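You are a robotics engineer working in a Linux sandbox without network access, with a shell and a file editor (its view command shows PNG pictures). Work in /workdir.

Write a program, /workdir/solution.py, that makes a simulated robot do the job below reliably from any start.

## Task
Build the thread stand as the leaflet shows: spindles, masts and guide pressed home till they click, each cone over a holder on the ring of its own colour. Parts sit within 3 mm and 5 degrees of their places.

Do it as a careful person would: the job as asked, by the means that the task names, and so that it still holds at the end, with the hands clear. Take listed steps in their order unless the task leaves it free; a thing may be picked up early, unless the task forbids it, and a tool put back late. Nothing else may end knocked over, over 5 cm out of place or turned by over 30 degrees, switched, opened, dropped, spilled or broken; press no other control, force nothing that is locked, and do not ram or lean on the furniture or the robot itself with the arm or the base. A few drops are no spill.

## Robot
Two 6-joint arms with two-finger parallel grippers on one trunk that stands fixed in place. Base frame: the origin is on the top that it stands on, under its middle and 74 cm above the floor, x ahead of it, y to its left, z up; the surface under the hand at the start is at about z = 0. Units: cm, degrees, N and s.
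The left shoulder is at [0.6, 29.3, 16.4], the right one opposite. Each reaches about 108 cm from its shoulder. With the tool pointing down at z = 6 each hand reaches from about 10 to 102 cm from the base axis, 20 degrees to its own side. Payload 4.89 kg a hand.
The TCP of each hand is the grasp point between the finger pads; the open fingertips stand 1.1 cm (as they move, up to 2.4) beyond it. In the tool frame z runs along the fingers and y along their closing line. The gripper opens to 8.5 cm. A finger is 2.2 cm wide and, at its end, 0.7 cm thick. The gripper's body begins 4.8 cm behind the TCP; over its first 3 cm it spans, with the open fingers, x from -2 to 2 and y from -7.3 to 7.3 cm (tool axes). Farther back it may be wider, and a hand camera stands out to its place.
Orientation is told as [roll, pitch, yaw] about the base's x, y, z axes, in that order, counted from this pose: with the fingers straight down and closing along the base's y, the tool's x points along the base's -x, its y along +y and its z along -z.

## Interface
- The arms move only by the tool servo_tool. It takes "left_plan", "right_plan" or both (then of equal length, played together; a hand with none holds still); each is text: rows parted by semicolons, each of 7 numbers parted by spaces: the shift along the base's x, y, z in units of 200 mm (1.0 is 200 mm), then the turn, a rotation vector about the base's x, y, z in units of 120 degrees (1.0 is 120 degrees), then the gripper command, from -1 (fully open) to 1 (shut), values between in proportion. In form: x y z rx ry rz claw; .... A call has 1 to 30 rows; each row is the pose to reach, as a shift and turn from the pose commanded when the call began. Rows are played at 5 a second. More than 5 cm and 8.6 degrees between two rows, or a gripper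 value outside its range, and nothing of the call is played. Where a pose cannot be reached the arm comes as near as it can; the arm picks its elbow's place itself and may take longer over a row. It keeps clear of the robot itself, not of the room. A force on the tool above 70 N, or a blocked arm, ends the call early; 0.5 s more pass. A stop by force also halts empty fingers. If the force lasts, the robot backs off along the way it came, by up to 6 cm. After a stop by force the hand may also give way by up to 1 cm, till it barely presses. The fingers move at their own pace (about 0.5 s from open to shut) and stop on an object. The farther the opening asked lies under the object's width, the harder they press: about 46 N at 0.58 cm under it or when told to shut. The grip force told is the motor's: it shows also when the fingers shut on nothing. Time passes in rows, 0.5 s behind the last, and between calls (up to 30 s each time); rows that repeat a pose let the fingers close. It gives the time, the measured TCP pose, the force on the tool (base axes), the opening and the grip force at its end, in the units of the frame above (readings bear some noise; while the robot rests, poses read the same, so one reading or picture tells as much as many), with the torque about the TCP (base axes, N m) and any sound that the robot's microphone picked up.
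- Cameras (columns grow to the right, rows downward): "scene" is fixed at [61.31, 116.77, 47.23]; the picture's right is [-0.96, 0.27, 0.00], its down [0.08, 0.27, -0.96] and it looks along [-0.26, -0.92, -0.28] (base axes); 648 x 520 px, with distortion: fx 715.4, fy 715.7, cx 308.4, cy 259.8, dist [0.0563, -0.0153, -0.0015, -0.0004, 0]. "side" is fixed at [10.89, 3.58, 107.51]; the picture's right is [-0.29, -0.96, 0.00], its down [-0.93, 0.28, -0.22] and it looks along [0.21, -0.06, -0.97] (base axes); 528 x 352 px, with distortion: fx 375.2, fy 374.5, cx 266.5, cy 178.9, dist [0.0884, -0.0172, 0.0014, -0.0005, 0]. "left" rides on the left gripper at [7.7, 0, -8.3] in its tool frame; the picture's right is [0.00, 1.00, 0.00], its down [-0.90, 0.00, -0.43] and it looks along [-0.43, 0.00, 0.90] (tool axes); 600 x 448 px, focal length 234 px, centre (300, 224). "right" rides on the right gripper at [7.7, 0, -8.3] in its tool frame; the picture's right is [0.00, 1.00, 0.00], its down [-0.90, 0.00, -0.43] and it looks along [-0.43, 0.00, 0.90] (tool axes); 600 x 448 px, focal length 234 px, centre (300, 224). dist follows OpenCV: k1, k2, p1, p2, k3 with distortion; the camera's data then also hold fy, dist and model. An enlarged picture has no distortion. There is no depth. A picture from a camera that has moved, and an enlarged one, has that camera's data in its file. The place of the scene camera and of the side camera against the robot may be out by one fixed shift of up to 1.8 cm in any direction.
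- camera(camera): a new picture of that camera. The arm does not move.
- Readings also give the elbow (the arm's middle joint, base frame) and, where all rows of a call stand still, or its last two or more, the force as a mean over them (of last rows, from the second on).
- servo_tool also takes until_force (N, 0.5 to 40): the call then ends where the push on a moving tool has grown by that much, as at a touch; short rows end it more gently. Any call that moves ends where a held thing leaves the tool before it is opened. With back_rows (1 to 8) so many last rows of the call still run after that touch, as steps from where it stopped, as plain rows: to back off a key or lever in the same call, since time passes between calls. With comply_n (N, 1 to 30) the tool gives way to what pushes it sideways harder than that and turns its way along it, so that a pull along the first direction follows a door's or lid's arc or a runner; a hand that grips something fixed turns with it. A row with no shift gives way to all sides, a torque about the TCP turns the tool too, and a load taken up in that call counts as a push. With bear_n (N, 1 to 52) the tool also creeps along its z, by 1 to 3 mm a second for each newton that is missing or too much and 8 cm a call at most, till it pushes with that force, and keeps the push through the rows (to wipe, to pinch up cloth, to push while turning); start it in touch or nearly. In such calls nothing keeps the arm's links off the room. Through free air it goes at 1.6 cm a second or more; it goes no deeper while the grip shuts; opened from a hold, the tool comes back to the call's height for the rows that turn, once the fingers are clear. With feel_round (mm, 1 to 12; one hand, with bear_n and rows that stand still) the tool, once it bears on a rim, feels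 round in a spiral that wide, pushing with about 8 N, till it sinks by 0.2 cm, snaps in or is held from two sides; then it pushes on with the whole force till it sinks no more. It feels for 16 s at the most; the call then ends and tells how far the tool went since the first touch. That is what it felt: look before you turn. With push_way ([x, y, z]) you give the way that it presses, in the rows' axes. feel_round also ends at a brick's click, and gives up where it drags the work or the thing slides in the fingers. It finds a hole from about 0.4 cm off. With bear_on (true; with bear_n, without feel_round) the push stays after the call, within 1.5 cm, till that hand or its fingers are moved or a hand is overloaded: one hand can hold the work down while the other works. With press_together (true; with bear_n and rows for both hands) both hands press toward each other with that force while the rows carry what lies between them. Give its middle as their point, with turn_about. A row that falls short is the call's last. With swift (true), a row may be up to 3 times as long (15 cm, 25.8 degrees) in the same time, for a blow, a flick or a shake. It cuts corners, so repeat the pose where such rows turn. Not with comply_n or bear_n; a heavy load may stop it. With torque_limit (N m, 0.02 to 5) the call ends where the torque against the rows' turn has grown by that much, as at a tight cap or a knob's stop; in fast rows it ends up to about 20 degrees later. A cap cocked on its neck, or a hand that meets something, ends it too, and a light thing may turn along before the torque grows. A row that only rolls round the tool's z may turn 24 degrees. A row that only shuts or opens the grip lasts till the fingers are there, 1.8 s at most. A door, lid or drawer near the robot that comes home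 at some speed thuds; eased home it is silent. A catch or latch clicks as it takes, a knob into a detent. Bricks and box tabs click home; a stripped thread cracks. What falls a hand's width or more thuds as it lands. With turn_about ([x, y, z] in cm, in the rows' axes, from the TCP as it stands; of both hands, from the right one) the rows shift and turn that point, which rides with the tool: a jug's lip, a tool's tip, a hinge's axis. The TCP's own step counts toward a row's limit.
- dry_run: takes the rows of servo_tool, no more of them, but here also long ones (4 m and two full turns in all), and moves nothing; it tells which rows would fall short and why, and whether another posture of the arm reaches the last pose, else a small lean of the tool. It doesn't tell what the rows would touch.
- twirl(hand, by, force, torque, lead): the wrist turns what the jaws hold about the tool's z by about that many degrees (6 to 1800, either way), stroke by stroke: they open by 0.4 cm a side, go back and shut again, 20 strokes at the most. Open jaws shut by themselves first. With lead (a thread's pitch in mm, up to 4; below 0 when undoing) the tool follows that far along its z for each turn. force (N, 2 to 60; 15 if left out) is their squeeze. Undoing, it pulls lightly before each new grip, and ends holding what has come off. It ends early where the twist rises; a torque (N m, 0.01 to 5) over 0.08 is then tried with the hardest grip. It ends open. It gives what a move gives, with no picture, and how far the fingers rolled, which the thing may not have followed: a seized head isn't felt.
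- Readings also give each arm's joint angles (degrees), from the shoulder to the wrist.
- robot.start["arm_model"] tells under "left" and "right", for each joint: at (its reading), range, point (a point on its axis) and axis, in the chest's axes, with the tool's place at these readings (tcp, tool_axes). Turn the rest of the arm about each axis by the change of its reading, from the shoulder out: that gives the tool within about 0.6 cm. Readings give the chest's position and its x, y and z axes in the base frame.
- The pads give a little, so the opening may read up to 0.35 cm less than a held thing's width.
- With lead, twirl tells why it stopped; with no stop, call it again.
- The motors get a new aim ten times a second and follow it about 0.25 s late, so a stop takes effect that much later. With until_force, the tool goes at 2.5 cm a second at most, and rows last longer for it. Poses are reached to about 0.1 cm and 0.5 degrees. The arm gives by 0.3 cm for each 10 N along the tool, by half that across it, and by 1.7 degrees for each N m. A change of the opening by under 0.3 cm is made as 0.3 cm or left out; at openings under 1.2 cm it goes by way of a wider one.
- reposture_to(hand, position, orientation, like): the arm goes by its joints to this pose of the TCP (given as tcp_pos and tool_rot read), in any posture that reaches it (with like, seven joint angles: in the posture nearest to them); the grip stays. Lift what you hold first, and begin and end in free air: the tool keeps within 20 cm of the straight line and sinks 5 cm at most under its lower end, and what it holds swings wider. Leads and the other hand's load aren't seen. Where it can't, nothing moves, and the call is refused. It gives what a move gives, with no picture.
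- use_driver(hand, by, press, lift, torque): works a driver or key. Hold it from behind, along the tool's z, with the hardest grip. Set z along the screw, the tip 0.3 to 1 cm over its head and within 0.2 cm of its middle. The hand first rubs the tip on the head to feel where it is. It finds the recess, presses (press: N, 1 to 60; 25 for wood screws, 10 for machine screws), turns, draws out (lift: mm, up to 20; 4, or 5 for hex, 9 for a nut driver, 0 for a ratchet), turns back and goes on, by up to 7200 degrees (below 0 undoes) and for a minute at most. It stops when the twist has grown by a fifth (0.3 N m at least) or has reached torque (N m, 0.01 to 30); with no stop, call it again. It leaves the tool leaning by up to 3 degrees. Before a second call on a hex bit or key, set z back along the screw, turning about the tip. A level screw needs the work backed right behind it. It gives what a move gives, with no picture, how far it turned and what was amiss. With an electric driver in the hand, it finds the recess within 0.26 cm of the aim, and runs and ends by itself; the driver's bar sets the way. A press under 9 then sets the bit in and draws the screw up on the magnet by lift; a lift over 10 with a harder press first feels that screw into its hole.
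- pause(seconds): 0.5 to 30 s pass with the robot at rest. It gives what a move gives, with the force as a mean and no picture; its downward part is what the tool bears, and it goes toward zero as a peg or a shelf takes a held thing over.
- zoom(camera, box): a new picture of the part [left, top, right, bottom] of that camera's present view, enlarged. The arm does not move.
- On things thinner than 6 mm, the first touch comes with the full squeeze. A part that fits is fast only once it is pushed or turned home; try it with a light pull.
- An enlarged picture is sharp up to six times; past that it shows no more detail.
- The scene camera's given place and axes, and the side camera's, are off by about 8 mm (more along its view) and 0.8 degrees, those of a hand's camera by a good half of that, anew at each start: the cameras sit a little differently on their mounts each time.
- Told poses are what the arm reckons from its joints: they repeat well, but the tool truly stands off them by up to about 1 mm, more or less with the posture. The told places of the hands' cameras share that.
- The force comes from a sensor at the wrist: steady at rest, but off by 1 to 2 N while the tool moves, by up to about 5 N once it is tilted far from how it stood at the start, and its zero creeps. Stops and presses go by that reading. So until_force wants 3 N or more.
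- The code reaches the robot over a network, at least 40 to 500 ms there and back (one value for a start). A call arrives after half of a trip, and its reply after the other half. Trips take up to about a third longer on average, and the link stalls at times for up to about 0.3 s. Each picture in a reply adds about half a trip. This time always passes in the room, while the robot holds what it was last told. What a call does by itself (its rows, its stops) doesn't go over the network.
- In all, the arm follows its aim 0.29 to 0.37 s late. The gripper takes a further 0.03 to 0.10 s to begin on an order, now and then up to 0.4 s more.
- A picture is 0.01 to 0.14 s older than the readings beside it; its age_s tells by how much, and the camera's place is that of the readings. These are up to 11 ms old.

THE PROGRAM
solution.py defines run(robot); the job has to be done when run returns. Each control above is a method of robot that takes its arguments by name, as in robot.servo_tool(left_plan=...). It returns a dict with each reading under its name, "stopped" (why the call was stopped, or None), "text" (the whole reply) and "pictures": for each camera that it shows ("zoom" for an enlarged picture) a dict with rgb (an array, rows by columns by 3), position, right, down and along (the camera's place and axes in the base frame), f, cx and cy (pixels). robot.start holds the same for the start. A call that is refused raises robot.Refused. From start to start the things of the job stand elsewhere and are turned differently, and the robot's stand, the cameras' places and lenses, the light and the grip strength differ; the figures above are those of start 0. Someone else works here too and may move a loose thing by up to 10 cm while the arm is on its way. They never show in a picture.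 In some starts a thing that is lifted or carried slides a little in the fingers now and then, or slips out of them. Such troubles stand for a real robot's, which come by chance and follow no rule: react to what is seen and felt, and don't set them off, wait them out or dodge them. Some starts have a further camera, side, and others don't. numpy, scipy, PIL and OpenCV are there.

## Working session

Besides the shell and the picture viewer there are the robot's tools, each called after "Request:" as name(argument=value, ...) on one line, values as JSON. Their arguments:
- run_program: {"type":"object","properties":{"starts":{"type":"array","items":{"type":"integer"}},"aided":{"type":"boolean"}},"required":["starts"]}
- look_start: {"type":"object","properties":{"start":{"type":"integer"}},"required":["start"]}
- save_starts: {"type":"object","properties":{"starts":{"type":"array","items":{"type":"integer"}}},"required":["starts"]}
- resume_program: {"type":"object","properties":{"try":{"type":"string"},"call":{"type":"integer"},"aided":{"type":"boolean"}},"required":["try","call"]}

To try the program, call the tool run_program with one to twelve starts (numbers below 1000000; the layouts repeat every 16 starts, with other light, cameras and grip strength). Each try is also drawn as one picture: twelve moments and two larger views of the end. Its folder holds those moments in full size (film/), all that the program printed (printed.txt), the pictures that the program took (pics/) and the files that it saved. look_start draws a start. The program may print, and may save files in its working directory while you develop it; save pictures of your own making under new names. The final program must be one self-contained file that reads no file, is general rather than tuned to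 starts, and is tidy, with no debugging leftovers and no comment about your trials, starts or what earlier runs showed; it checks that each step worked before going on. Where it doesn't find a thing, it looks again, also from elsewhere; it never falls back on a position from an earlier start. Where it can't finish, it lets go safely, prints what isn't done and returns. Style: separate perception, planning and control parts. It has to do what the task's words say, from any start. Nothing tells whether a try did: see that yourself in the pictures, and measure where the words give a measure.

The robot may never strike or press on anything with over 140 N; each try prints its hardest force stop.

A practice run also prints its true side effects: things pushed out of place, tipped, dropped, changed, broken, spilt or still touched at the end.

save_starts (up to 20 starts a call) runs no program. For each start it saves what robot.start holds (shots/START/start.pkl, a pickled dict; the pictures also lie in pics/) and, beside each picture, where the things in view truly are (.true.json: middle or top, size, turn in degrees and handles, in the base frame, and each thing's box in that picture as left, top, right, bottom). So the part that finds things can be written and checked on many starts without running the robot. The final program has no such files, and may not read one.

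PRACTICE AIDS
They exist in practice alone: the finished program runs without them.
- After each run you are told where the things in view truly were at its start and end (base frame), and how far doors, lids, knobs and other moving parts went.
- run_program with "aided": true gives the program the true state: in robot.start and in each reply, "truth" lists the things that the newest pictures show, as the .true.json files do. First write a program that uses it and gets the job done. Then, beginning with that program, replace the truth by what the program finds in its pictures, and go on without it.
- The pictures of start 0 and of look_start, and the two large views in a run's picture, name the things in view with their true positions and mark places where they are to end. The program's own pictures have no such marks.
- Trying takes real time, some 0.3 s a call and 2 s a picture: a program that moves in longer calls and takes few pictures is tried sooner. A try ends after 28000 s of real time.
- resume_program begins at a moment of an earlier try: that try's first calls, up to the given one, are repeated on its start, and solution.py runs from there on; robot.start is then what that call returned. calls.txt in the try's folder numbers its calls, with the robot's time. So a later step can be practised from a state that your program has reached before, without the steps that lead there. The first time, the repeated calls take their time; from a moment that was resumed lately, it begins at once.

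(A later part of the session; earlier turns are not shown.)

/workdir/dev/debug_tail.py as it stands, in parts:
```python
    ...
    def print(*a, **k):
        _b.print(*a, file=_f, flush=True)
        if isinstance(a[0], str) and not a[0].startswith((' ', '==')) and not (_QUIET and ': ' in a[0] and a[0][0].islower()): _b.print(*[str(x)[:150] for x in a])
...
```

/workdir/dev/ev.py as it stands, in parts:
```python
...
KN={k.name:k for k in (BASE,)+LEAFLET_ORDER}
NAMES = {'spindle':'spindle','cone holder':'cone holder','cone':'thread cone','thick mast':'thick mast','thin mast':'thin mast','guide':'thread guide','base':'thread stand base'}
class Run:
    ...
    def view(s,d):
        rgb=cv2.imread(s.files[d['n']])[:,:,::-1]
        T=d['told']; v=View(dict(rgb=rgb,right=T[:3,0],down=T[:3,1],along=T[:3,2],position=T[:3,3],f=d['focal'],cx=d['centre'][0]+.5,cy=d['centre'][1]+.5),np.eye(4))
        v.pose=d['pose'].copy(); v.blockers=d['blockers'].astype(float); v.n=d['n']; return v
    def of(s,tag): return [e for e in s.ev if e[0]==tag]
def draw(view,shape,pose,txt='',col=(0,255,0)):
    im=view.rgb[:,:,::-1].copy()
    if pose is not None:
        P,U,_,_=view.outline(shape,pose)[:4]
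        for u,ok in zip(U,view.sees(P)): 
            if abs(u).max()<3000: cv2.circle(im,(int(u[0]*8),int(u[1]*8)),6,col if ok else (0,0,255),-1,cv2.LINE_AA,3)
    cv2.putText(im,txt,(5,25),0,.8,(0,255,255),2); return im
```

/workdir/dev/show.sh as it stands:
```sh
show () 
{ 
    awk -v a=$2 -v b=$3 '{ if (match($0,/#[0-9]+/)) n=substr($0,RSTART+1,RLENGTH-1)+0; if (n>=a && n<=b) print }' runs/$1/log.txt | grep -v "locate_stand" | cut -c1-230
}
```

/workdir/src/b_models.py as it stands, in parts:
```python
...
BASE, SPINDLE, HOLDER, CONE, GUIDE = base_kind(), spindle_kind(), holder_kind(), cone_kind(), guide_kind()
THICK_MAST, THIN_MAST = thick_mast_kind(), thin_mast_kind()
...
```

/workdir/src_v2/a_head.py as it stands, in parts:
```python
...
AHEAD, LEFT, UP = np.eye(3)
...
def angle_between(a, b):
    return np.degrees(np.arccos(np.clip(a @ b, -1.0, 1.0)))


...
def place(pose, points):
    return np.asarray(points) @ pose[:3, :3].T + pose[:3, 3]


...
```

```bash
cd /workdir && source dev/show.sh; grep -h DROP runs/013_start26/log.txt | head -3 | cut -c1-250; show 013_start26 170 215 | grep -v "sup 0.[0-3]"; echo; grep -h DROP runs/013_start29/log.txt | head -3 | cut -c1-250; show 013_start29 169 250| grep -v "sup 0.[0-3]"; echo; show 013_start27 113 190 | grep -v "sup 0.[0-3]"
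```

```text
  #88 DROP spindle from [ 34.51 -19.7   19.89] base [27.15  0.52] -> [('spindle', [34.0, -19.4, 4.9], 9)]
  #292 DROP cone holder from [ 30.53 -40.37  17.14] base [27.15  0.44] -> [('cone holder', [32.0, -36.3, 2.4], 97)]
  #338 DROP cone holder from [ 22.08 -11.97  17.24] base [27.17  0.44] -> [('cone holder', [30.0, -2.6, 3.0], 97)]
== spindle on the yellow ring  (#170 t=262 real=318)
  #174 confirm spindle sup [0.77] moved [ -1.52   0.86  -0.43 -10.01   3.72   2.77] [34.88  3.72  1.97] tilt 69.6 ERR [ 2.88 -1.48 -3.53] true tilt 0 cpu 0.2
    #176 right {'until_force': 6}  [34.99, 0.72, 4.2] F [1.1, 1.3, 0.2] op 2.84 
  #177 confirm spindle sup [0.8  0.09] moved [-0.06 -0.16  0.18  1.2  -1.3   1.31] [34.88  3.53  2.08] tilt 70.7 ERR [ 2.88 -1.67 -3.42] true tilt 0 cpu 0.4
spindle on the yellow ring: it is no longer where it was seen
    #178 right {'until_force': 25}  [34.98, 0.75, 7.19] F [1.1, 1.7, 0.2] op 2.84 
  #184 recognise spindle/1 at [36.27  3.57  0.77] sup 0.43 [36.12  2.69  2.43] tilt 61.8 ERR [ 4.12 -2.51 -3.07] true tilt 0
  #203 recognise spindle/1 at [53.79 -7.49  0.77] sup 0.61 [52.57 -4.36  2.33] tilt 110.2 ERR [20.57 -9.56 -3.17] true tilt 0
  #211 confirm spindle sup [0.36] moved [-1.04 -1.79  0.56  4.22  3.91 -3.4 ] [51.2  -6.08  2.57] tilt 115.1 ERR [17.2  13.32 -2.33] true tilt 9 cpu 0.1
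spindle on the yellow ring: it is no longer where it was seen

  #96 DROP spindle from [31.14 -9.27 19.9 ] base [29.2   0.13] -> [('spindle', [51.7, -6.5, 0.4], 90)]
  #143 DROP spindle from [27.28 -6.34 12.68] base [29.18  0.17] -> [('spindle', [27.2, -6.4, 5.6], 0)]
  #333 DROP cone holder from [ 29.43 -13.47  17.15] base [29.22  0.15] -> [('cone holder', [28.1, -20.1, 2.4], 97)]
== spindle on the yellow ring  (#169 t=222 real=279)
  #173 confirm spindle sup [0.32] moved [ 0.57  0.35 -0.14  0.05 -1.92 -1.69] [31.67 -8.84  1.25] tilt 89.5 ERR [ 4.47 -2.44 -4.25] true tilt 0 cpu 0.2
spindle on the yellow ring: it is no longer where it was seen
    #174 right {'until_force': 25}  [28.71, -10.67, 9.5] F [-0.7, -1.1, 0.3] op 2.83 
  #188 recognise spindle/1 at [53.38  4.81  0.77] sup 0.45 [51.48  3.66  3.08] tilt 69.1 ERR [-0.22 10.16  2.68] true tilt 90
  #191 recognise spindle/1 at [34.65  6.59  1.67] sup 0.40 [35.43  5.68  3.31] tilt 65.9 ERR [ 4.23 -0.92 -2.19] true tilt 0
  #200 recognise spindle/1 at [24.96 13.69  0.77] sup 0.58 [26.68 11.98  1.65] tilt 77.3 ERR [-4.52  5.38 -3.85] true tilt 0
  #204 confirm spindle sup [0.18] moved [ 0.64 -0.02 -0.34 -1.07 -3.39 -0.27] [27.26 11.96  1.55] tilt 73.7 ERR [-3.94  5.36 -3.95] true tilt 0 cpu 0.2
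spindle on the yellow ring: it is no longer where it was seen
  #216 recognise spindle/1 at [24.97 13.43  0.77] sup 0.43 [24.36 13.45  2.62] tilt 66.9 ERR [-6.84  6.85 -2.88] true tilt 0
  #217 recognise spindle/1 at [31.02 13.43  0.77] sup 0.41 [31.78 13.46  2.63] tilt 110.0 ERR [ 0.58  6.86 -2.87] true tilt 0
  #222 recognise spindle/1 at [ 32.48 -14.52   0.77] sup 0.63 [ 31.77 -13.44   1.67] tilt 79.7 ERR [ 4.57 -7.04 -3.83] true tilt 0
  #229 confirm spindle sup [0.47] moved [ 0.92 -1.11 -1.56 12.41  0.44  0.87] [ 32.69 -14.78   0.26] tilt 77.6 ERR [ 5.49 -8.38 -5.24] true tilt 0 cpu 0.2
    #231 right {'until_force': 6} stop [28.29, -14.28, 3.27] F [-0.1, -0.9, 1.5] op 1.61 
  #233 confirm spindle sup [0.41 0.46] moved [ 1.5  -0.11 -0.26 -1.59 -3.88  2.19] [ 34.13 -15.02  -0.28] tilt 81.6 ERR [ 6.93 -8.62 -5.78] true tilt 0 cpu 0.4
  #233 grip right (6.2, 0.8) posture [ 53.27  26.73   3.38 -27.33 -37.39 -50.  ] in hand [-0.31 -0.21  5.06] [ 0.59 -0.03 -0.8 ]
spindle on the yellow ring: the fingers shut to 0.0 cm, which is not its width
    #236 right {'until_force': 25}  [28.29, -14.29, 6.33] F [0.2, 0.1, 0.3] op 1.61 
  #241 confirm spindle sup [0.73] moved [ 2.49  1.12 -0.76  6.79 19.19  0.56] [ 37.04 -14.09   0.28] tilt 62.1 ERR [ 9.84 -7.69 -5.22] true tilt 0 cpu 0.2
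    #243 right {'until_force': 6} stop [34.37, -13.95, 3.38] F [-0.7, -0.5, 2.0] op 2.81 
  #245 confirm spindle sup [0.73 0.14] moved [-0.03  0.    0.02  0.53  0.02 -0.29] [ 37.01 -14.09   0.3 ] tilt 62.0 ERR [ 9.81 -7.69 -5.2 ] true tilt 0 cpu 0.4
spindle on the yellow ring: it is no longer where it was seen

  #113 DROP spindle from [ 28.43 -17.62  19.82] base [ 27.18 -10.63] -> [('spindle', [29.5, -16.3, 1.8], 90)]
spindle on the green ring: it has slipped from the fingers
  #120 recognise spindle/1 at [ 29.35 -15.88   1.67] sup 0.65 [ 29.35 -16.99   3.21] tilt 107.3 ERR [-0.15 -0.69  1.41] true tilt 90
  #124 confirm spindle sup [0.37] moved [ 0.58  0.26 -2.47 19.69  9.74  2.55] [ 29.68 -16.64   2.28] tilt 85.5 ERR [ 0.18 -0.34  0.48] true tilt 90 cpu 0.2
spindle on the green ring: it is no longer where it was seen
  #131 recognise spindle/1 at [ 29.35 -15.88   1.67] sup 0.64 [ 29.34 -16.98   3.2 ] tilt 107.7 ERR [-0.16 -0.68  1.4 ] true tilt 90
  #135 confirm spindle sup [0.36] moved [ 0.46  0.93 -0.79  6.37  3.39  4.44] [ 29.46 -16.04   2.91] tilt 100.5 ERR [-0.04  0.26  1.11] true tilt 90 cpu 0.2
spindle on the green ring: it is no longer where it was seen
  #142 recognise spindle/1 at [ 29.35 -15.88   1.67] sup 0.64 [ 29.35 -16.99   3.21] tilt 107.4 ERR [-0.15 -0.69  1.41] true tilt 90
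  #146 confirm spindle sup [0.55] moved [ 0.35  0.63 -1.26  6.68  4.74  2.74] [ 29.43 -16.31   2.49] tilt 99.5 ERR [-0.07 -0.01  0.69] true tilt 90 cpu 0.1
    #148 left {'until_force': 6}  [28.61, -14.23, 3.99] F [-0.2, -1.0, 4.0] op 2.8 
  #149 confirm spindle sup [0.78 0.84] moved [ 0.03 -0.09 -1.4   7.03  6.55 -0.35] [ 29.45 -16.34   1.73] tilt 90.6 ERR [-0.05 -0.04 -0.07] true tilt 90 cpu 0.4
  #149 grip left (4.8, 2.0) posture [-57.12  68.53   3.99  21.98   4.42 -10.82] in hand [-2.32  0.02  1.5 ] [0.92 0.   0.39]
    #150 left {} stop [28.6, -14.31, 4.04] F [-1.5, -0.1, 0.4] op 0.81 {'stops so far': '1, the hardest at 70 N', 'stopped in row 2 (left hand)': 'the force on the tool passed its limit at 70 N (the readings are from after the sto
    #151 left {'until_force': 25}  [28.59, -14.27, 6.51] F [-1.1, -1.4, 0.8] op 0.76 {'stops so far': '1, the hardest at 70 N'}
    #152 left {}  [28.6, -14.29, 15.47] F [-1.4, -0.7, 1.1] op 0.76 {'stops so far': '1, the hardest at 70 N'}
    #153 left {}  [14.66, 6.79, 15.32] F [-1.0, -0.9, 0.5] op 0.76 {'stops so far': '1, the hardest at 70 N'}
    #154 left {}  [14.76, 6.73, 5.21] F [-1.3, -0.7, 1.3] op 0.76 {'stops so far': '1, the hardest at 70 N'}
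    #155 left {'until_force': 4} stop [14.76, 6.7, 2.65] F [-0.6, -0.3, 1.8] op 0.76 {'stops so far': '1, the hardest at 70 N'}
    #156 left {}  [14.76, 6.7, 2.64] F [-1.0, -0.3, 1.4] op 2.77 {'stops so far': '1, the hardest at 70 N'}
    #157 left {}  [14.77, 6.67, 5.42] F [-0.8, -0.3, 0.9] op 2.77 {'stops so far': '1, the hardest at 70 N'}
spindle on the green ring: it had to be put down for another grasp
    #158 left {}  [14.76, 6.69, 14.99] F [-1.0, -0.6, 0.5] op 2.77 {'stops so far': '1, the hardest at 70 N'}
    #159 left {}  [14.76, 6.7, 14.99] F [-0.8, -0.5, 0.2] op 8.51 {'stops so far': '1, the hardest at 70 N'}
    #160 left {}  [34.98, 23.39, 35.01] F [0.9, 0.3, -1.1] op 8.51 {'stops so far': '1, the hardest at 70 N'}
    #161 left {}  [35.03, 23.32, 34.97] F [1.3, -0.1, -1.6] op 8.51 {'stops so far': '1, the hardest at 70 N'}
    #162 right {}  [35.03, -44.65, 35.03] F [-0.3, 0.3, -0.8] op 2.83 {'stops so far': '1, the hardest at 70 N'}
    #163 right {}  [34.57, -42.98, 17.21] F [-0.4, 0.6, 0.1] op 2.83 {'stops so far': '1, the hardest at 70 N'}
    #164 right {}  [34.6, -42.7, 14.96] F [-0.3, -0.2, 0.1] op 2.83 {'stops so far': '1, the hardest at 70 N'}
    #165 right {}  [34.48, -42.69, 13.79] F [-0.1, 0.1, 0.2] op 2.83 {'stops so far': '1, the hardest at 70 N'}
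  #166 confirm spindle sup [0.81] moved [ 0.01 -0.04 -0.    0.09 -0.03 -0.49] [ 34.58 -42.76   4.83] tilt 0.2 ERR [ 0.08  0.04 -0.07] true tilt 0 cpu 0.0
    #167 right {}  [34.64, -42.74, 12.55] F [-0.2, 0.5, 0.2] op 2.83 {'stops so far': '1, the hardest at 70 N'}
    #168 right {'until_force': 6}  [34.6, -42.79, 7.91] F [-1.0, 0.5, 0.3] op 2.83 {'stops so far': '1, the hardest at 70 N'}
  #169 confirm spindle sup [0.78 0.78] moved [-0.    0.01 -0.01  0.    0.08 -2.3 ] [ 34.58 -42.76   4.82] tilt 0.1 ERR [ 0.08  0.04 -0.08] true tilt 0 cpu 0.1
  #169 grip right (4.8, 2.0) posture [-29.6   25.09   7.91  -0.4    0.1   -0.3 ] in hand [0.05 0.02 2.39] [-0.01 -0.   -1.  ]
    #170 right {}  [34.6, -42.78, 7.92] F [-0.5, 0.1, 0.0] op 0.81 {'stops so far': '1, the hardest at 70 N'}
    #171 right {'until_force': 25}  [34.55, -42.76, 10.46] F [-0.3, 0.0, -1.0] op 0.81 {'stops so far': '1, the hardest at 70 N'}
    #172 right {}  [34.52, -42.76, 19.86] F [-0.3, 0.0, -0.9] op 0.81 {'stops so far': '1, the hardest at 70 N'}
    #173 right {}  [20.49, -9.87, 19.82] F [0.0, -0.2, -0.4] op 0.81 {'stops so far': '1, the hardest at 70 N'}
    #174 right {}  [20.52, -9.95, 12.81] F [0.1, 0.2, -0.5] op 0.81 {'stops so far': '1, the hardest at 70 N'}
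  #177 measure_held spindle sup [0.8 0.5] moved [-0.08  0.    0.1   0.21  0.28  0.39] [20.43 -9.94  9.8 ] tilt 0.6 ERR [-0.07  0.06  0.  ] true tilt 0 cpu 0.4
    #178 right {}  [20.44, -9.86, 10.63] F [0.2, -0.1, -0.2] op 0.81 {'stops so far': '1, the hardest at 70 N'}
    #179 right {}  [20.44, -9.83, 10.07] F [-0.4, 0.4, -0.1] op 0.81 {'stops so far': '1, the hardest at 70 N'}
    #180 right {'until_force': 5} stop [20.46, -9.84, 8.64] F [-1.1, -1.0, 1.0] op 0.81 {'stops so far': '1, the hardest at 70 N'}
    #181 right {'until_force': 12} stop [20.45, -9.87, 8.5] F [-0.3, -1.0, 0.7] op 0.81 {'heard': 'snap', 'stops so far': '1, the hardest at 70 N'}
    #182 right {}  [20.51, -9.79, 8.5] F [0.0, 0.3, 0.2] op 2.83 {'stops so far': '1, the hardest at 70 N'}
    #183 right {}  [20.47, -9.84, 14.5] F [-0.1, 0.5, 0.0] op 2.83 {'stops so far': '1, the hardest at 70 N'}
  RECOVERED spindle
== spindle on the red ring  (#183 t=280 real=320)
    #184 right {}  [20.48, -9.81, 14.93] F [0.0, -0.1, -0.3] op 2.83 {'stops so far': '1, the hardest at 70 N'}
    #185 right {}  [34.57, -49.31, 14.79] F [0.2, 0.1, -0.2] op 2.83 {'stops so far': '1, the hardest at 70 N'}
    #186 right {}  [34.59, -49.33, 13.76] F [0.0, 0.4, 0.0] op 2.83 {'stops so far': '1, the hardest at 70 N'}
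  #187 confirm spindle sup [0.77] moved [-0.08  0.07  0.27 -0.05 -0.24  0.1 ] [ 34.51 -49.28   5.05] tilt 0.3 ERR [0.01 0.12 0.15] true tilt 0 cpu 0.1
    #188 right {}  [34.51, -49.32, 12.84] F [0.2, 0.4, 0.0] op 2.83 {'stops so far': '1, the hardest at 70 N'}
    #189 right {'until_force': 6}  [34.55, -49.28, 8.1] F [0.3, 0.4, -0.4] op 2.83 {'stops so far': '1, the hardest at 70 N'}
  #190 confirm spindle sup [0.79 0.82] moved [ 0.05 -0.04 -0.17  0.16  0.18 -0.19] [ 34.57 -49.33   4.88] tilt 0.1 ERR [ 0.07  0.07 -0.02] true tilt 0 cpu 0.1
  #190 grip right (4.8, 2.0) posture [-41.35  26.16   8.1   -0.2   -0.01  -3.65] in hand [-0.04 -0.02  2.52] [-0. -0. -1.]
```

```bash
cd /workdir/dev && cat mont.py | head -20; cat > u5.py <<'E'
from ev import *
ims=[]
for d in sorted(glob.glob('/workdir/runs/013_start*')):
    st=d.split('start')[-1]; R=Run(13,st)
    for e in R.of('rec'):
        K=KN[e[1]]
        if e[2]>0 and K in (SPINDLE,THICK_MAST,THIN_MAST) and e[5][1]>.5:
            m=place(e[5][0],K.middle); err=min([norm(m-t['centre']) for t in e[6] if t['name']==NAMES[K.name]]+[99])
            print(st,e[3]['n'],K.name,e[2],'%.2f err %.1f tilt %.0f'%(e[5][1],err,angle_between(e[5][0][:3,2],UP)))
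            if err>1:
                v=R.view(e[3]); ims.append(cv2.resize(draw(v,K.shape,e[5][0],'%s #%d %.2f'%(st,v.n,e[5][1])),None,fx=.75,fy=.75,interpolation=cv2.INTER_AREA))
ims+=[ims[0]*0]*(-len(ims)%4)
cv2.imwrite('a.png',np.vstack([np.hstack(ims[i:i+4]) for i in range(0,len(ims),4)]))
E
python3 u5.py
```

```text
import cv2, numpy as np, sys
def mont(ims, cols, w=None):
    ims=[cv2.imread(i) if isinstance(i,str) else i for i in ims]
    if w: ims=[cv2.resize(i,(w,int(i.shape[0]*w/i.shape[1])),interpolation=cv2.INTER_AREA) for i in ims]
    H=max(i.shape[0] for i in ims); W=max(i.shape[1] for i in ims)
    rows=(len(ims)+cols-1)//cols
    o=np.zeros((rows*H,cols*W,3),np.uint8)
    for k,i in enumerate(ims):
        r,c=divmod(k,cols); o[r*H:r*H+i.shape[0],c*W:c*W+i.shape[1]]=i
    return o
if __name__=='__main__':
    cv2.imwrite(sys.argv[1],mont(sys.argv[4:],int(sys.argv[2]),int(sys.argv[3]) or None))
26 106 spindle 1 0.51 err 22.4 tilt 80
26 203 spindle 1 0.61 err 22.9 tilt 110
26 240 spindle 1 0.51 err 11.0 tilt 95
26 251 spindle 1 0.50 err 23.8 tilt 96
26 399 thick mast 1 0.59 err 0.7 tilt 97
26 587 thin mast 1 0.59 err 0.1 tilt 90
26 606 thin mast 1 0.69 err 0.0 tilt 95
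27 120 spindle 1 0.65 err 1.6 tilt 107
27 131 spindle 1 0.64 err 1.6 tilt 108
27 142 spindle 1 0.64 err 1.6 tilt 107
27 207 spindle 1 0.53 err 0.5 tilt 108
27 418 thick mast 9 0.80 err 0.4 tilt 4
27 594 thin mast 1 0.51 err 8.0 tilt 97
27 598 thin mast 2 0.72 err 0.4 tilt 0
28 115 spindle 1 0.57 err 1.1 tilt 97
28 158 spindle 1 0.57 err 0.4 tilt 94
28 464 thick mast 2 0.53 err 26.6 tilt 26
28 466 thick mast 2 0.56 err 5.0 tilt 37
28 490 thick mast 1 0.78 err 0.2 tilt 87
29 105 spindle 1 0.51 err 16.4 tilt 88
29 148 spindle 9 0.74 err 0.5 tilt 1
29 200 spindle 1 0.58 err 8.0 tilt 77
29 222 spindle 1 0.63 err 9.2 tilt 80
29 264 spindle 1 0.60 err 2.5 tilt 106
29 284 spindle 1 0.57 err 0.2 tilt 87
29 472 thick mast 9 0.79 err 99.0 tilt 2
29 659 thin mast 1 0.72 err 99.0 tilt 92
30 112 spindle 1 0.55 err 13.0 tilt 87
30 155 spindle 9 0.71 err 0.2 tilt 1
30 197 spindle 1 0.75 err 0.2 tilt 90
30 206 spindle 1 0.81 err 0.1 tilt 89
30 367 thick mast 9 0.76 err 0.4 tilt 4
30 539 thin mast 2 0.60 err 0.7 tilt 25
31 142 spindle 1 0.64 err 0.3 tilt 90
31 375 thick mast 1 0.68 err 0.8 tilt 94
31 624 thin mast 1 0.73 err 0.1 tilt 89
32 122 spindle 9 0.75 err 0.6 tilt 7
32 131 spindle 9 0.75 err 0.4 tilt 3
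32 175 spindle 9 0.80 err 0.3 tilt 2
32 236 spindle 1 0.70 err 0.1 tilt 98
32 486 thick mast 9 0.87 err 0.7 tilt 4
32 762 thin mast 2 0.79 err 0.2 tilt 0
34 165 spindle 1 0.56 err 36.6 tilt 91
34 187 spindle 1 0.56 err 34.8 tilt 67
34 252 spindle 1 0.53 err 0.5 tilt 99
34 275 spindle 1 0.65 err 0.7 tilt 94
34 286 spindle 1 0.73 err 0.2 tilt 87
34 406 thick mast 1 0.78 err 0.1 tilt 89
34 553 thin mast 2 0.68 err 0.1 tilt 6
```

View /workdir/dev/a.png

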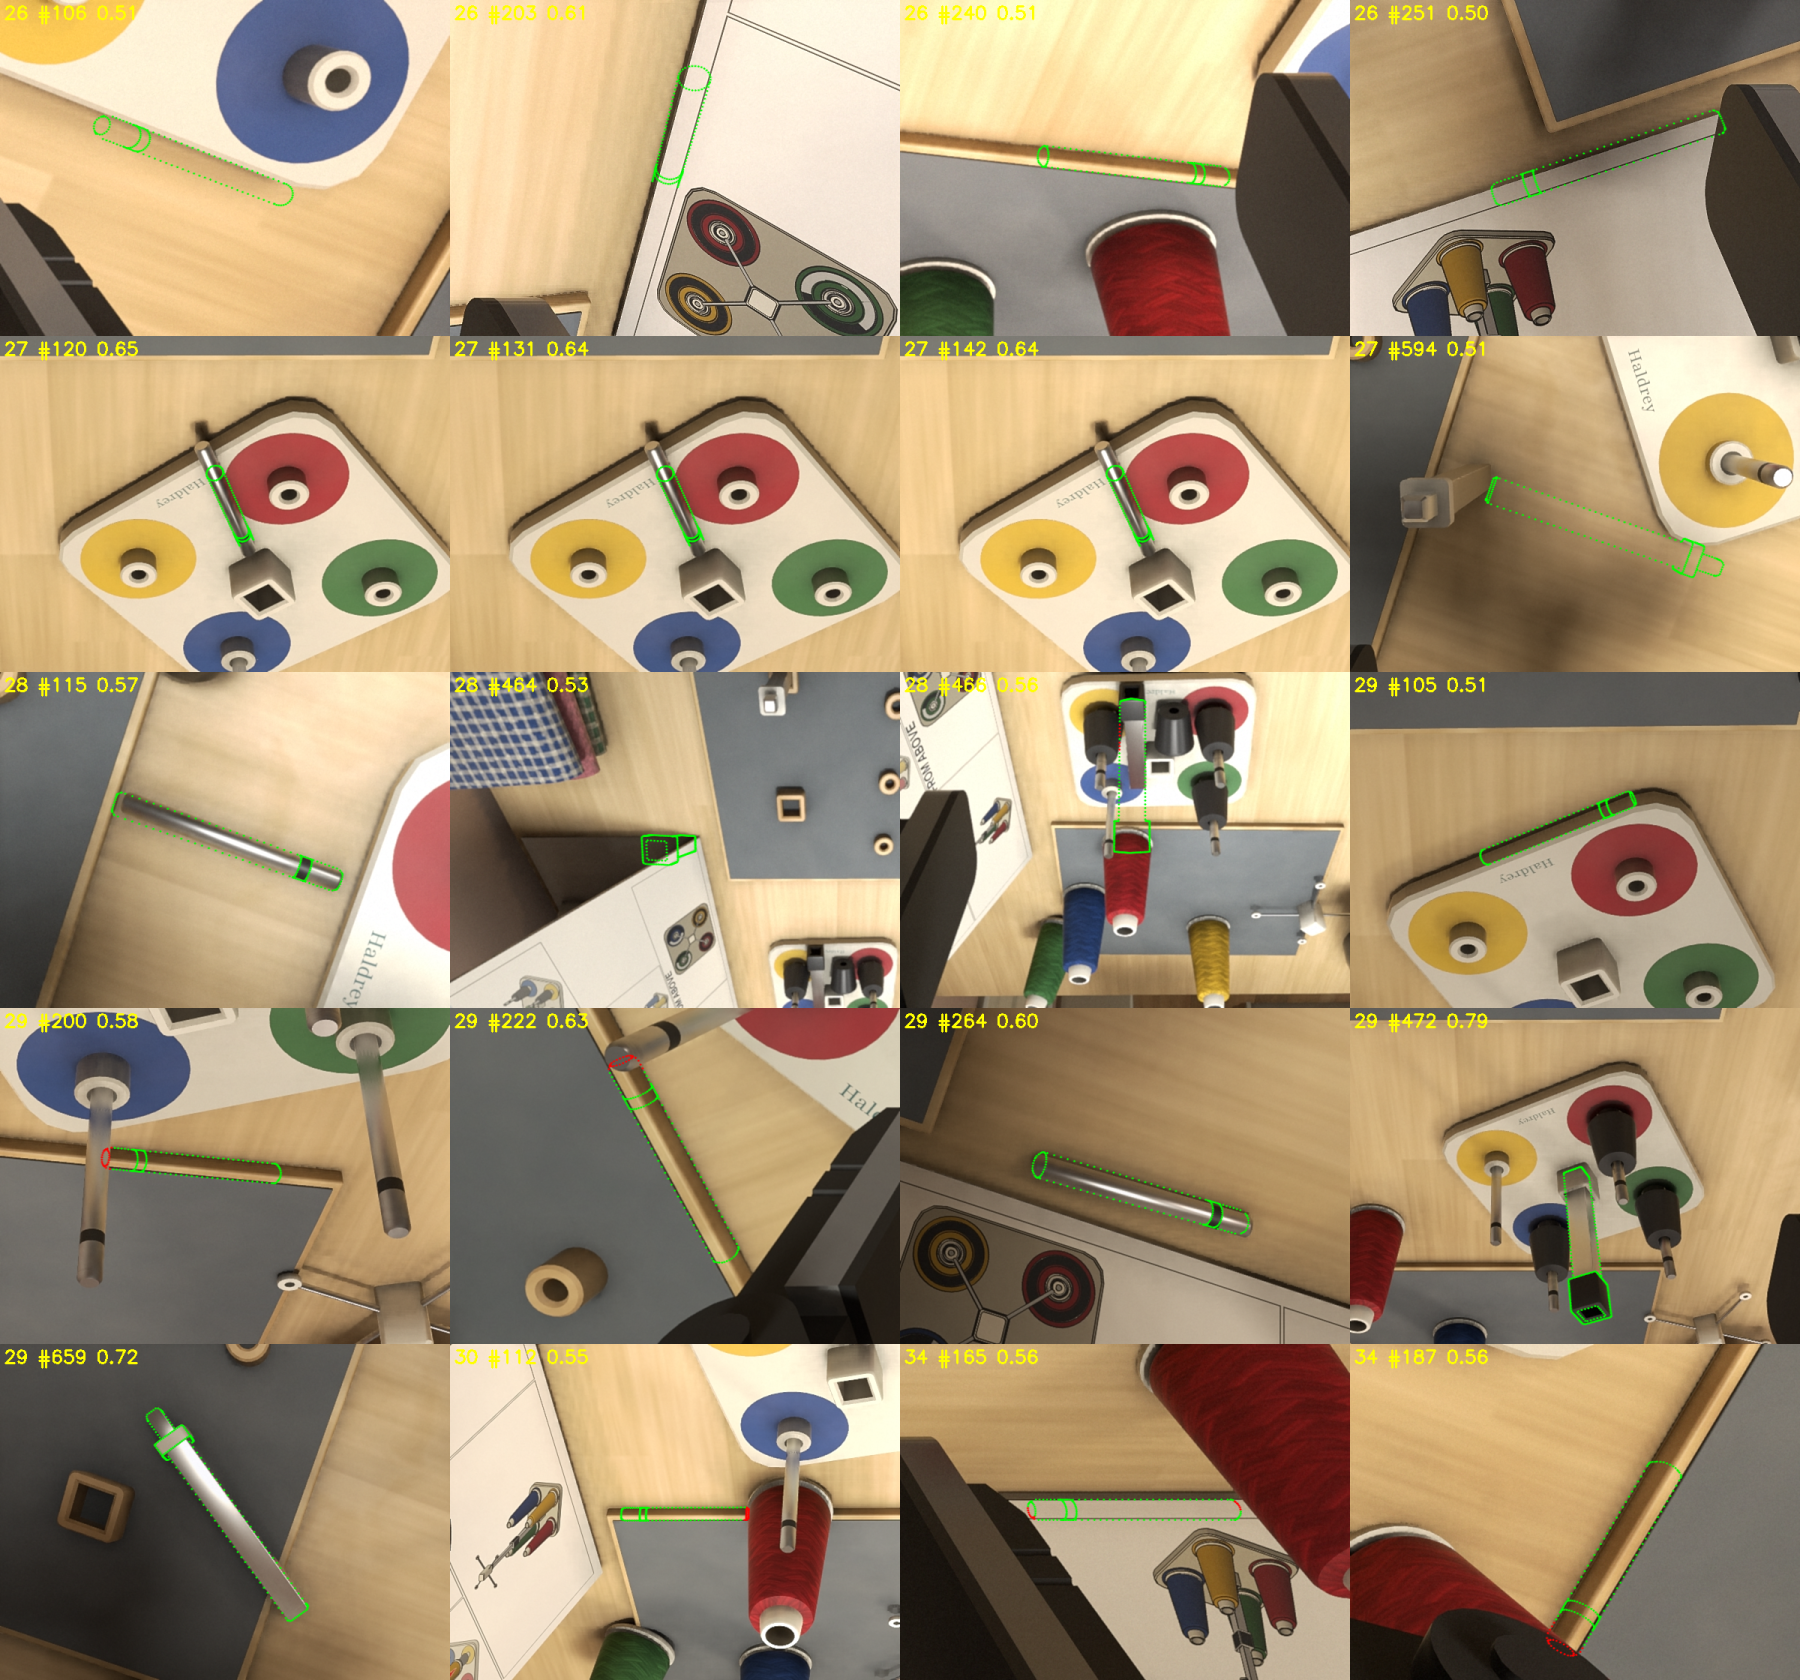

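```bash
cd /workdir && source dev/show.sh; show 013_start26 88 112 | cut -c1-150; cat dev/r5.py dev/r5s.py; cat dev/tail_data.py
```

```text
  #88 DROP spindle from [ 34.51 -19.7   19.89] base [27.15  0.52] -> [('spindle', [34.0, -19.4, 4.9], 9)]
spindle on the blue ring: it has slipped from the fingers
  #94 recognise spindle/1 at [30.05 -8.11  0.77] sup 0.23 
  #95 recognise spindle/1 at [23.08 -7.86  1.67] sup 0.15 
  #96 recognise spindle/1 at [35.42 -5.84  1.67] sup 0.40 
  #97 recognise spindle/1 at [ 22.95 -14.58   0.77] sup 0.32 
  #98 recognise spindle/1 at [ 31.72 -15.41   0.77] sup 0.26 
  #99 recognise spindle/1 at [ 43.19 -14.99   0.77] sup 0.39 
  #100 recognise spindle/0 at [ 34.6 -19.8   2. ] sup 0.50 [ 33.92 -19.44   4.74] tilt 11.9 ERR [-0.08 -0.04 -0.16] true tilt 9
  #101 recognise spindle/0 at [ 41.  -14.2   2. ] sup 0.30 
  #102 recognise spindle/0 at [25.8 -9.4  2. ] sup 0.20 
  #104 recognise spindle/1 at [ 53.62 -12.07   0.77] sup 0.25 
  #105 recognise spindle/1 at [ 53.83 -15.62   0.77] sup 0.41 [ 52.25 -16.52   2.69] tilt 115.7 ERR [18.25  2.88 -2.21] true tilt 9
  #106 recognise spindle/1 at [36.1   4.62  0.77] sup 0.51 [36.14  2.67  1.71] tilt 79.6 ERR [ 2.14 22.07 -3.19] true tilt 9
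  #110 confirm spindle sup [0.88] moved [-0.1   0.    0.15  0.05 -0.14 -1.46] [ 34.5  -26.28   4.92] tilt 0.3 ERR [ 0.   -0.08  0.02] true tilt 0 cpu 
    #112 right {'until_force': 6}  [34.49, -26.24, 8.03] F [0.4, -0.1, -0.1] op 2.81 
from ev import *
rng=np.random.default_rng(0)
CUES={('spindle',1):Cue(4.1, stances([(90, 90), (80, 72), (100, 72)]), 1.2),
('thick mast',1):Cue(6.2, stances([(88, 120), (78, 72), (98, 72)]), 1.6),
('thin mast',1):Cue(5.9, stances([(89, 120), (79, 72), (99, 72)]), 1.6),
('thick mast',0):Cue(11.2, stances([(0,1),(7,8),(14,16)],range(0,90,18)), 1.2),
('thin mast',0):Cue(10.1, stances([(0,1),(7,8),(14,16)],range(0,90,18)), 1.2)}
out=[];ims=[]
for st in (2, 4, 5, 6, 7, 11, 12, 14, 0, 9)[int(sys.argv[1])::2]:
    r = Run(11, st); b = r.of('bench')[0]; B=Bench(); B.base=b[1]
    for e in r.of('shot')[::2]:
        t=e[1]; key=(t['name'],int(t['tilt']>45))
        if key not in CUES: continue
        K=KN[key[0]]; cue=CUES[key]; v=r.view(e[2]); c=np.array(t['centre'])
        spot=c+(cue.height-K.length/2)*UP+rng.normal(0,.4,3)*(1,1,0)
        if B.is_over_plate(c): cue=replace(cue,floor=PLATE_TOP)
        pose,s=recognise(K,cue,v,spot)
        p=Part(K,pose) if pose is not None else None
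        err=p.middle-c if p else np.full(3,9.); dt=p.tilt-t['tilt'] if p else 99
        out.append((key,s,norm(err[:2]),err[2],dt,norm(c-v.eye)))
        if s<.6: ims.append(cv2.resize(draw(v,K.shape,pose,'%d %.2f dz %.1f dt %.0f'%(st,s,err[2],dt)),(450,336)))
pickle.dump((out,ims),open('r5_%s.pkl'%sys.argv[1],'wb'))
from ev import *
a=[pickle.load(open('r5_%d.pkl'%k,'rb')) for k in (0,1)]; out=a[0][0]+a[1][0]; ims=a[0][1]+a[1][1]
for key in sorted({o[0] for o in out}):
    x=np.array([o[1:] for o in out if o[0]==key]); g=x[x[:,0]>.6]
    print(key,len(x),'rec %.2f'%(len(g)/len(x)),'sup',np.percentile(x[:,0],[10,50,90]),'xy',np.percentile(g[:,1],[50,90,100]),'z',np.percentile(abs(g[:,2]),[50,90,100]),'tilt',np.percentile(abs(g[:,3]),[50,90,100]))
cv2.imwrite('a.png',mont(ims[::max(1,len(ims)//12)][:12],4))


# ---------------- data set of fallen parts ----------------
_SHOTS = []
def _build(self):
    self.rig.park_both(); self.scout.find_base(); self.scout.calibrate_cameras(); self.scout.survey(); self.rig.park_both()
    _RNG[0] = np.random.default_rng(int(abs(self.rig.link.robot.start['pictures']['scene']['f']) * 1000) + 5)
    nears = []
    for seat in self.bench.seats:
        if seat.kind in (HOLDER, CONE): continue
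        _LEFT[0] = 1
        try:
            hand = self.pick(seat)
            options = seatings(self.rig.space(hand), self.bench.seated(seat), hand.held.pose)
            legs = self.rig.space(hand).route(hand.pose, over_seat(seat.kind, options[0][1]), hand.opening, hand.load)
            _DUE[0] = int(_RNG[0].integers(2, sum(map(len, legs)) - 1))
            for leg in legs: hand.go(leg)
        except Lost as e: nears.append(e.place)
        except Setback as e: print('setback', e)
        for h in self.rig.hands:
            h.held = None; h.set_opening(8.5)
            try: h.follow(straight(h.pose, shifted(h.pose, max(0.1, 28 - h.pose[2, 3]) * UP)))
            except Setback: pass
    self.rig.park_both()
    T = self.rig.link.call('camera', camera='scene')['truth']
    _EV.append(('bench', self.bench.base, [(p.kind.name, p.pose, p.colour) for p in self.bench.loose], self.bench.empty_cups, self.bench.rack, T, nears))
    from itertools import islice
    for hand in chain(islice(self.scout.tour(nears[0]), 3), islice(self.scout.tour(nears[-2]), 2), islice(self.scout.tour(), 6)):
        for box in (MIDDLE_BOX, None):
            v = self.rig.look(hand, box, NO_BALLS); _EV.append(('wide', box, _vs(v), _TRUTH[0]))
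        for t in list(_TRUTH[0]):
            c = np.array(t['centre'])
            if t['name'] in ('spindle', 'thick mast', 'thin mast', 'thread guide') and v.sees(c[None]) and norm(c - v.eye) < 52:
                z = self.rig.look_at(hand, c[None], 6.0 if t['name'] == 'spindle' else 8.5, self.bench.part_balls()); _EV.append(('shot', t, _vs(z), _TRUTH[0]))
Builder.build = _build
```

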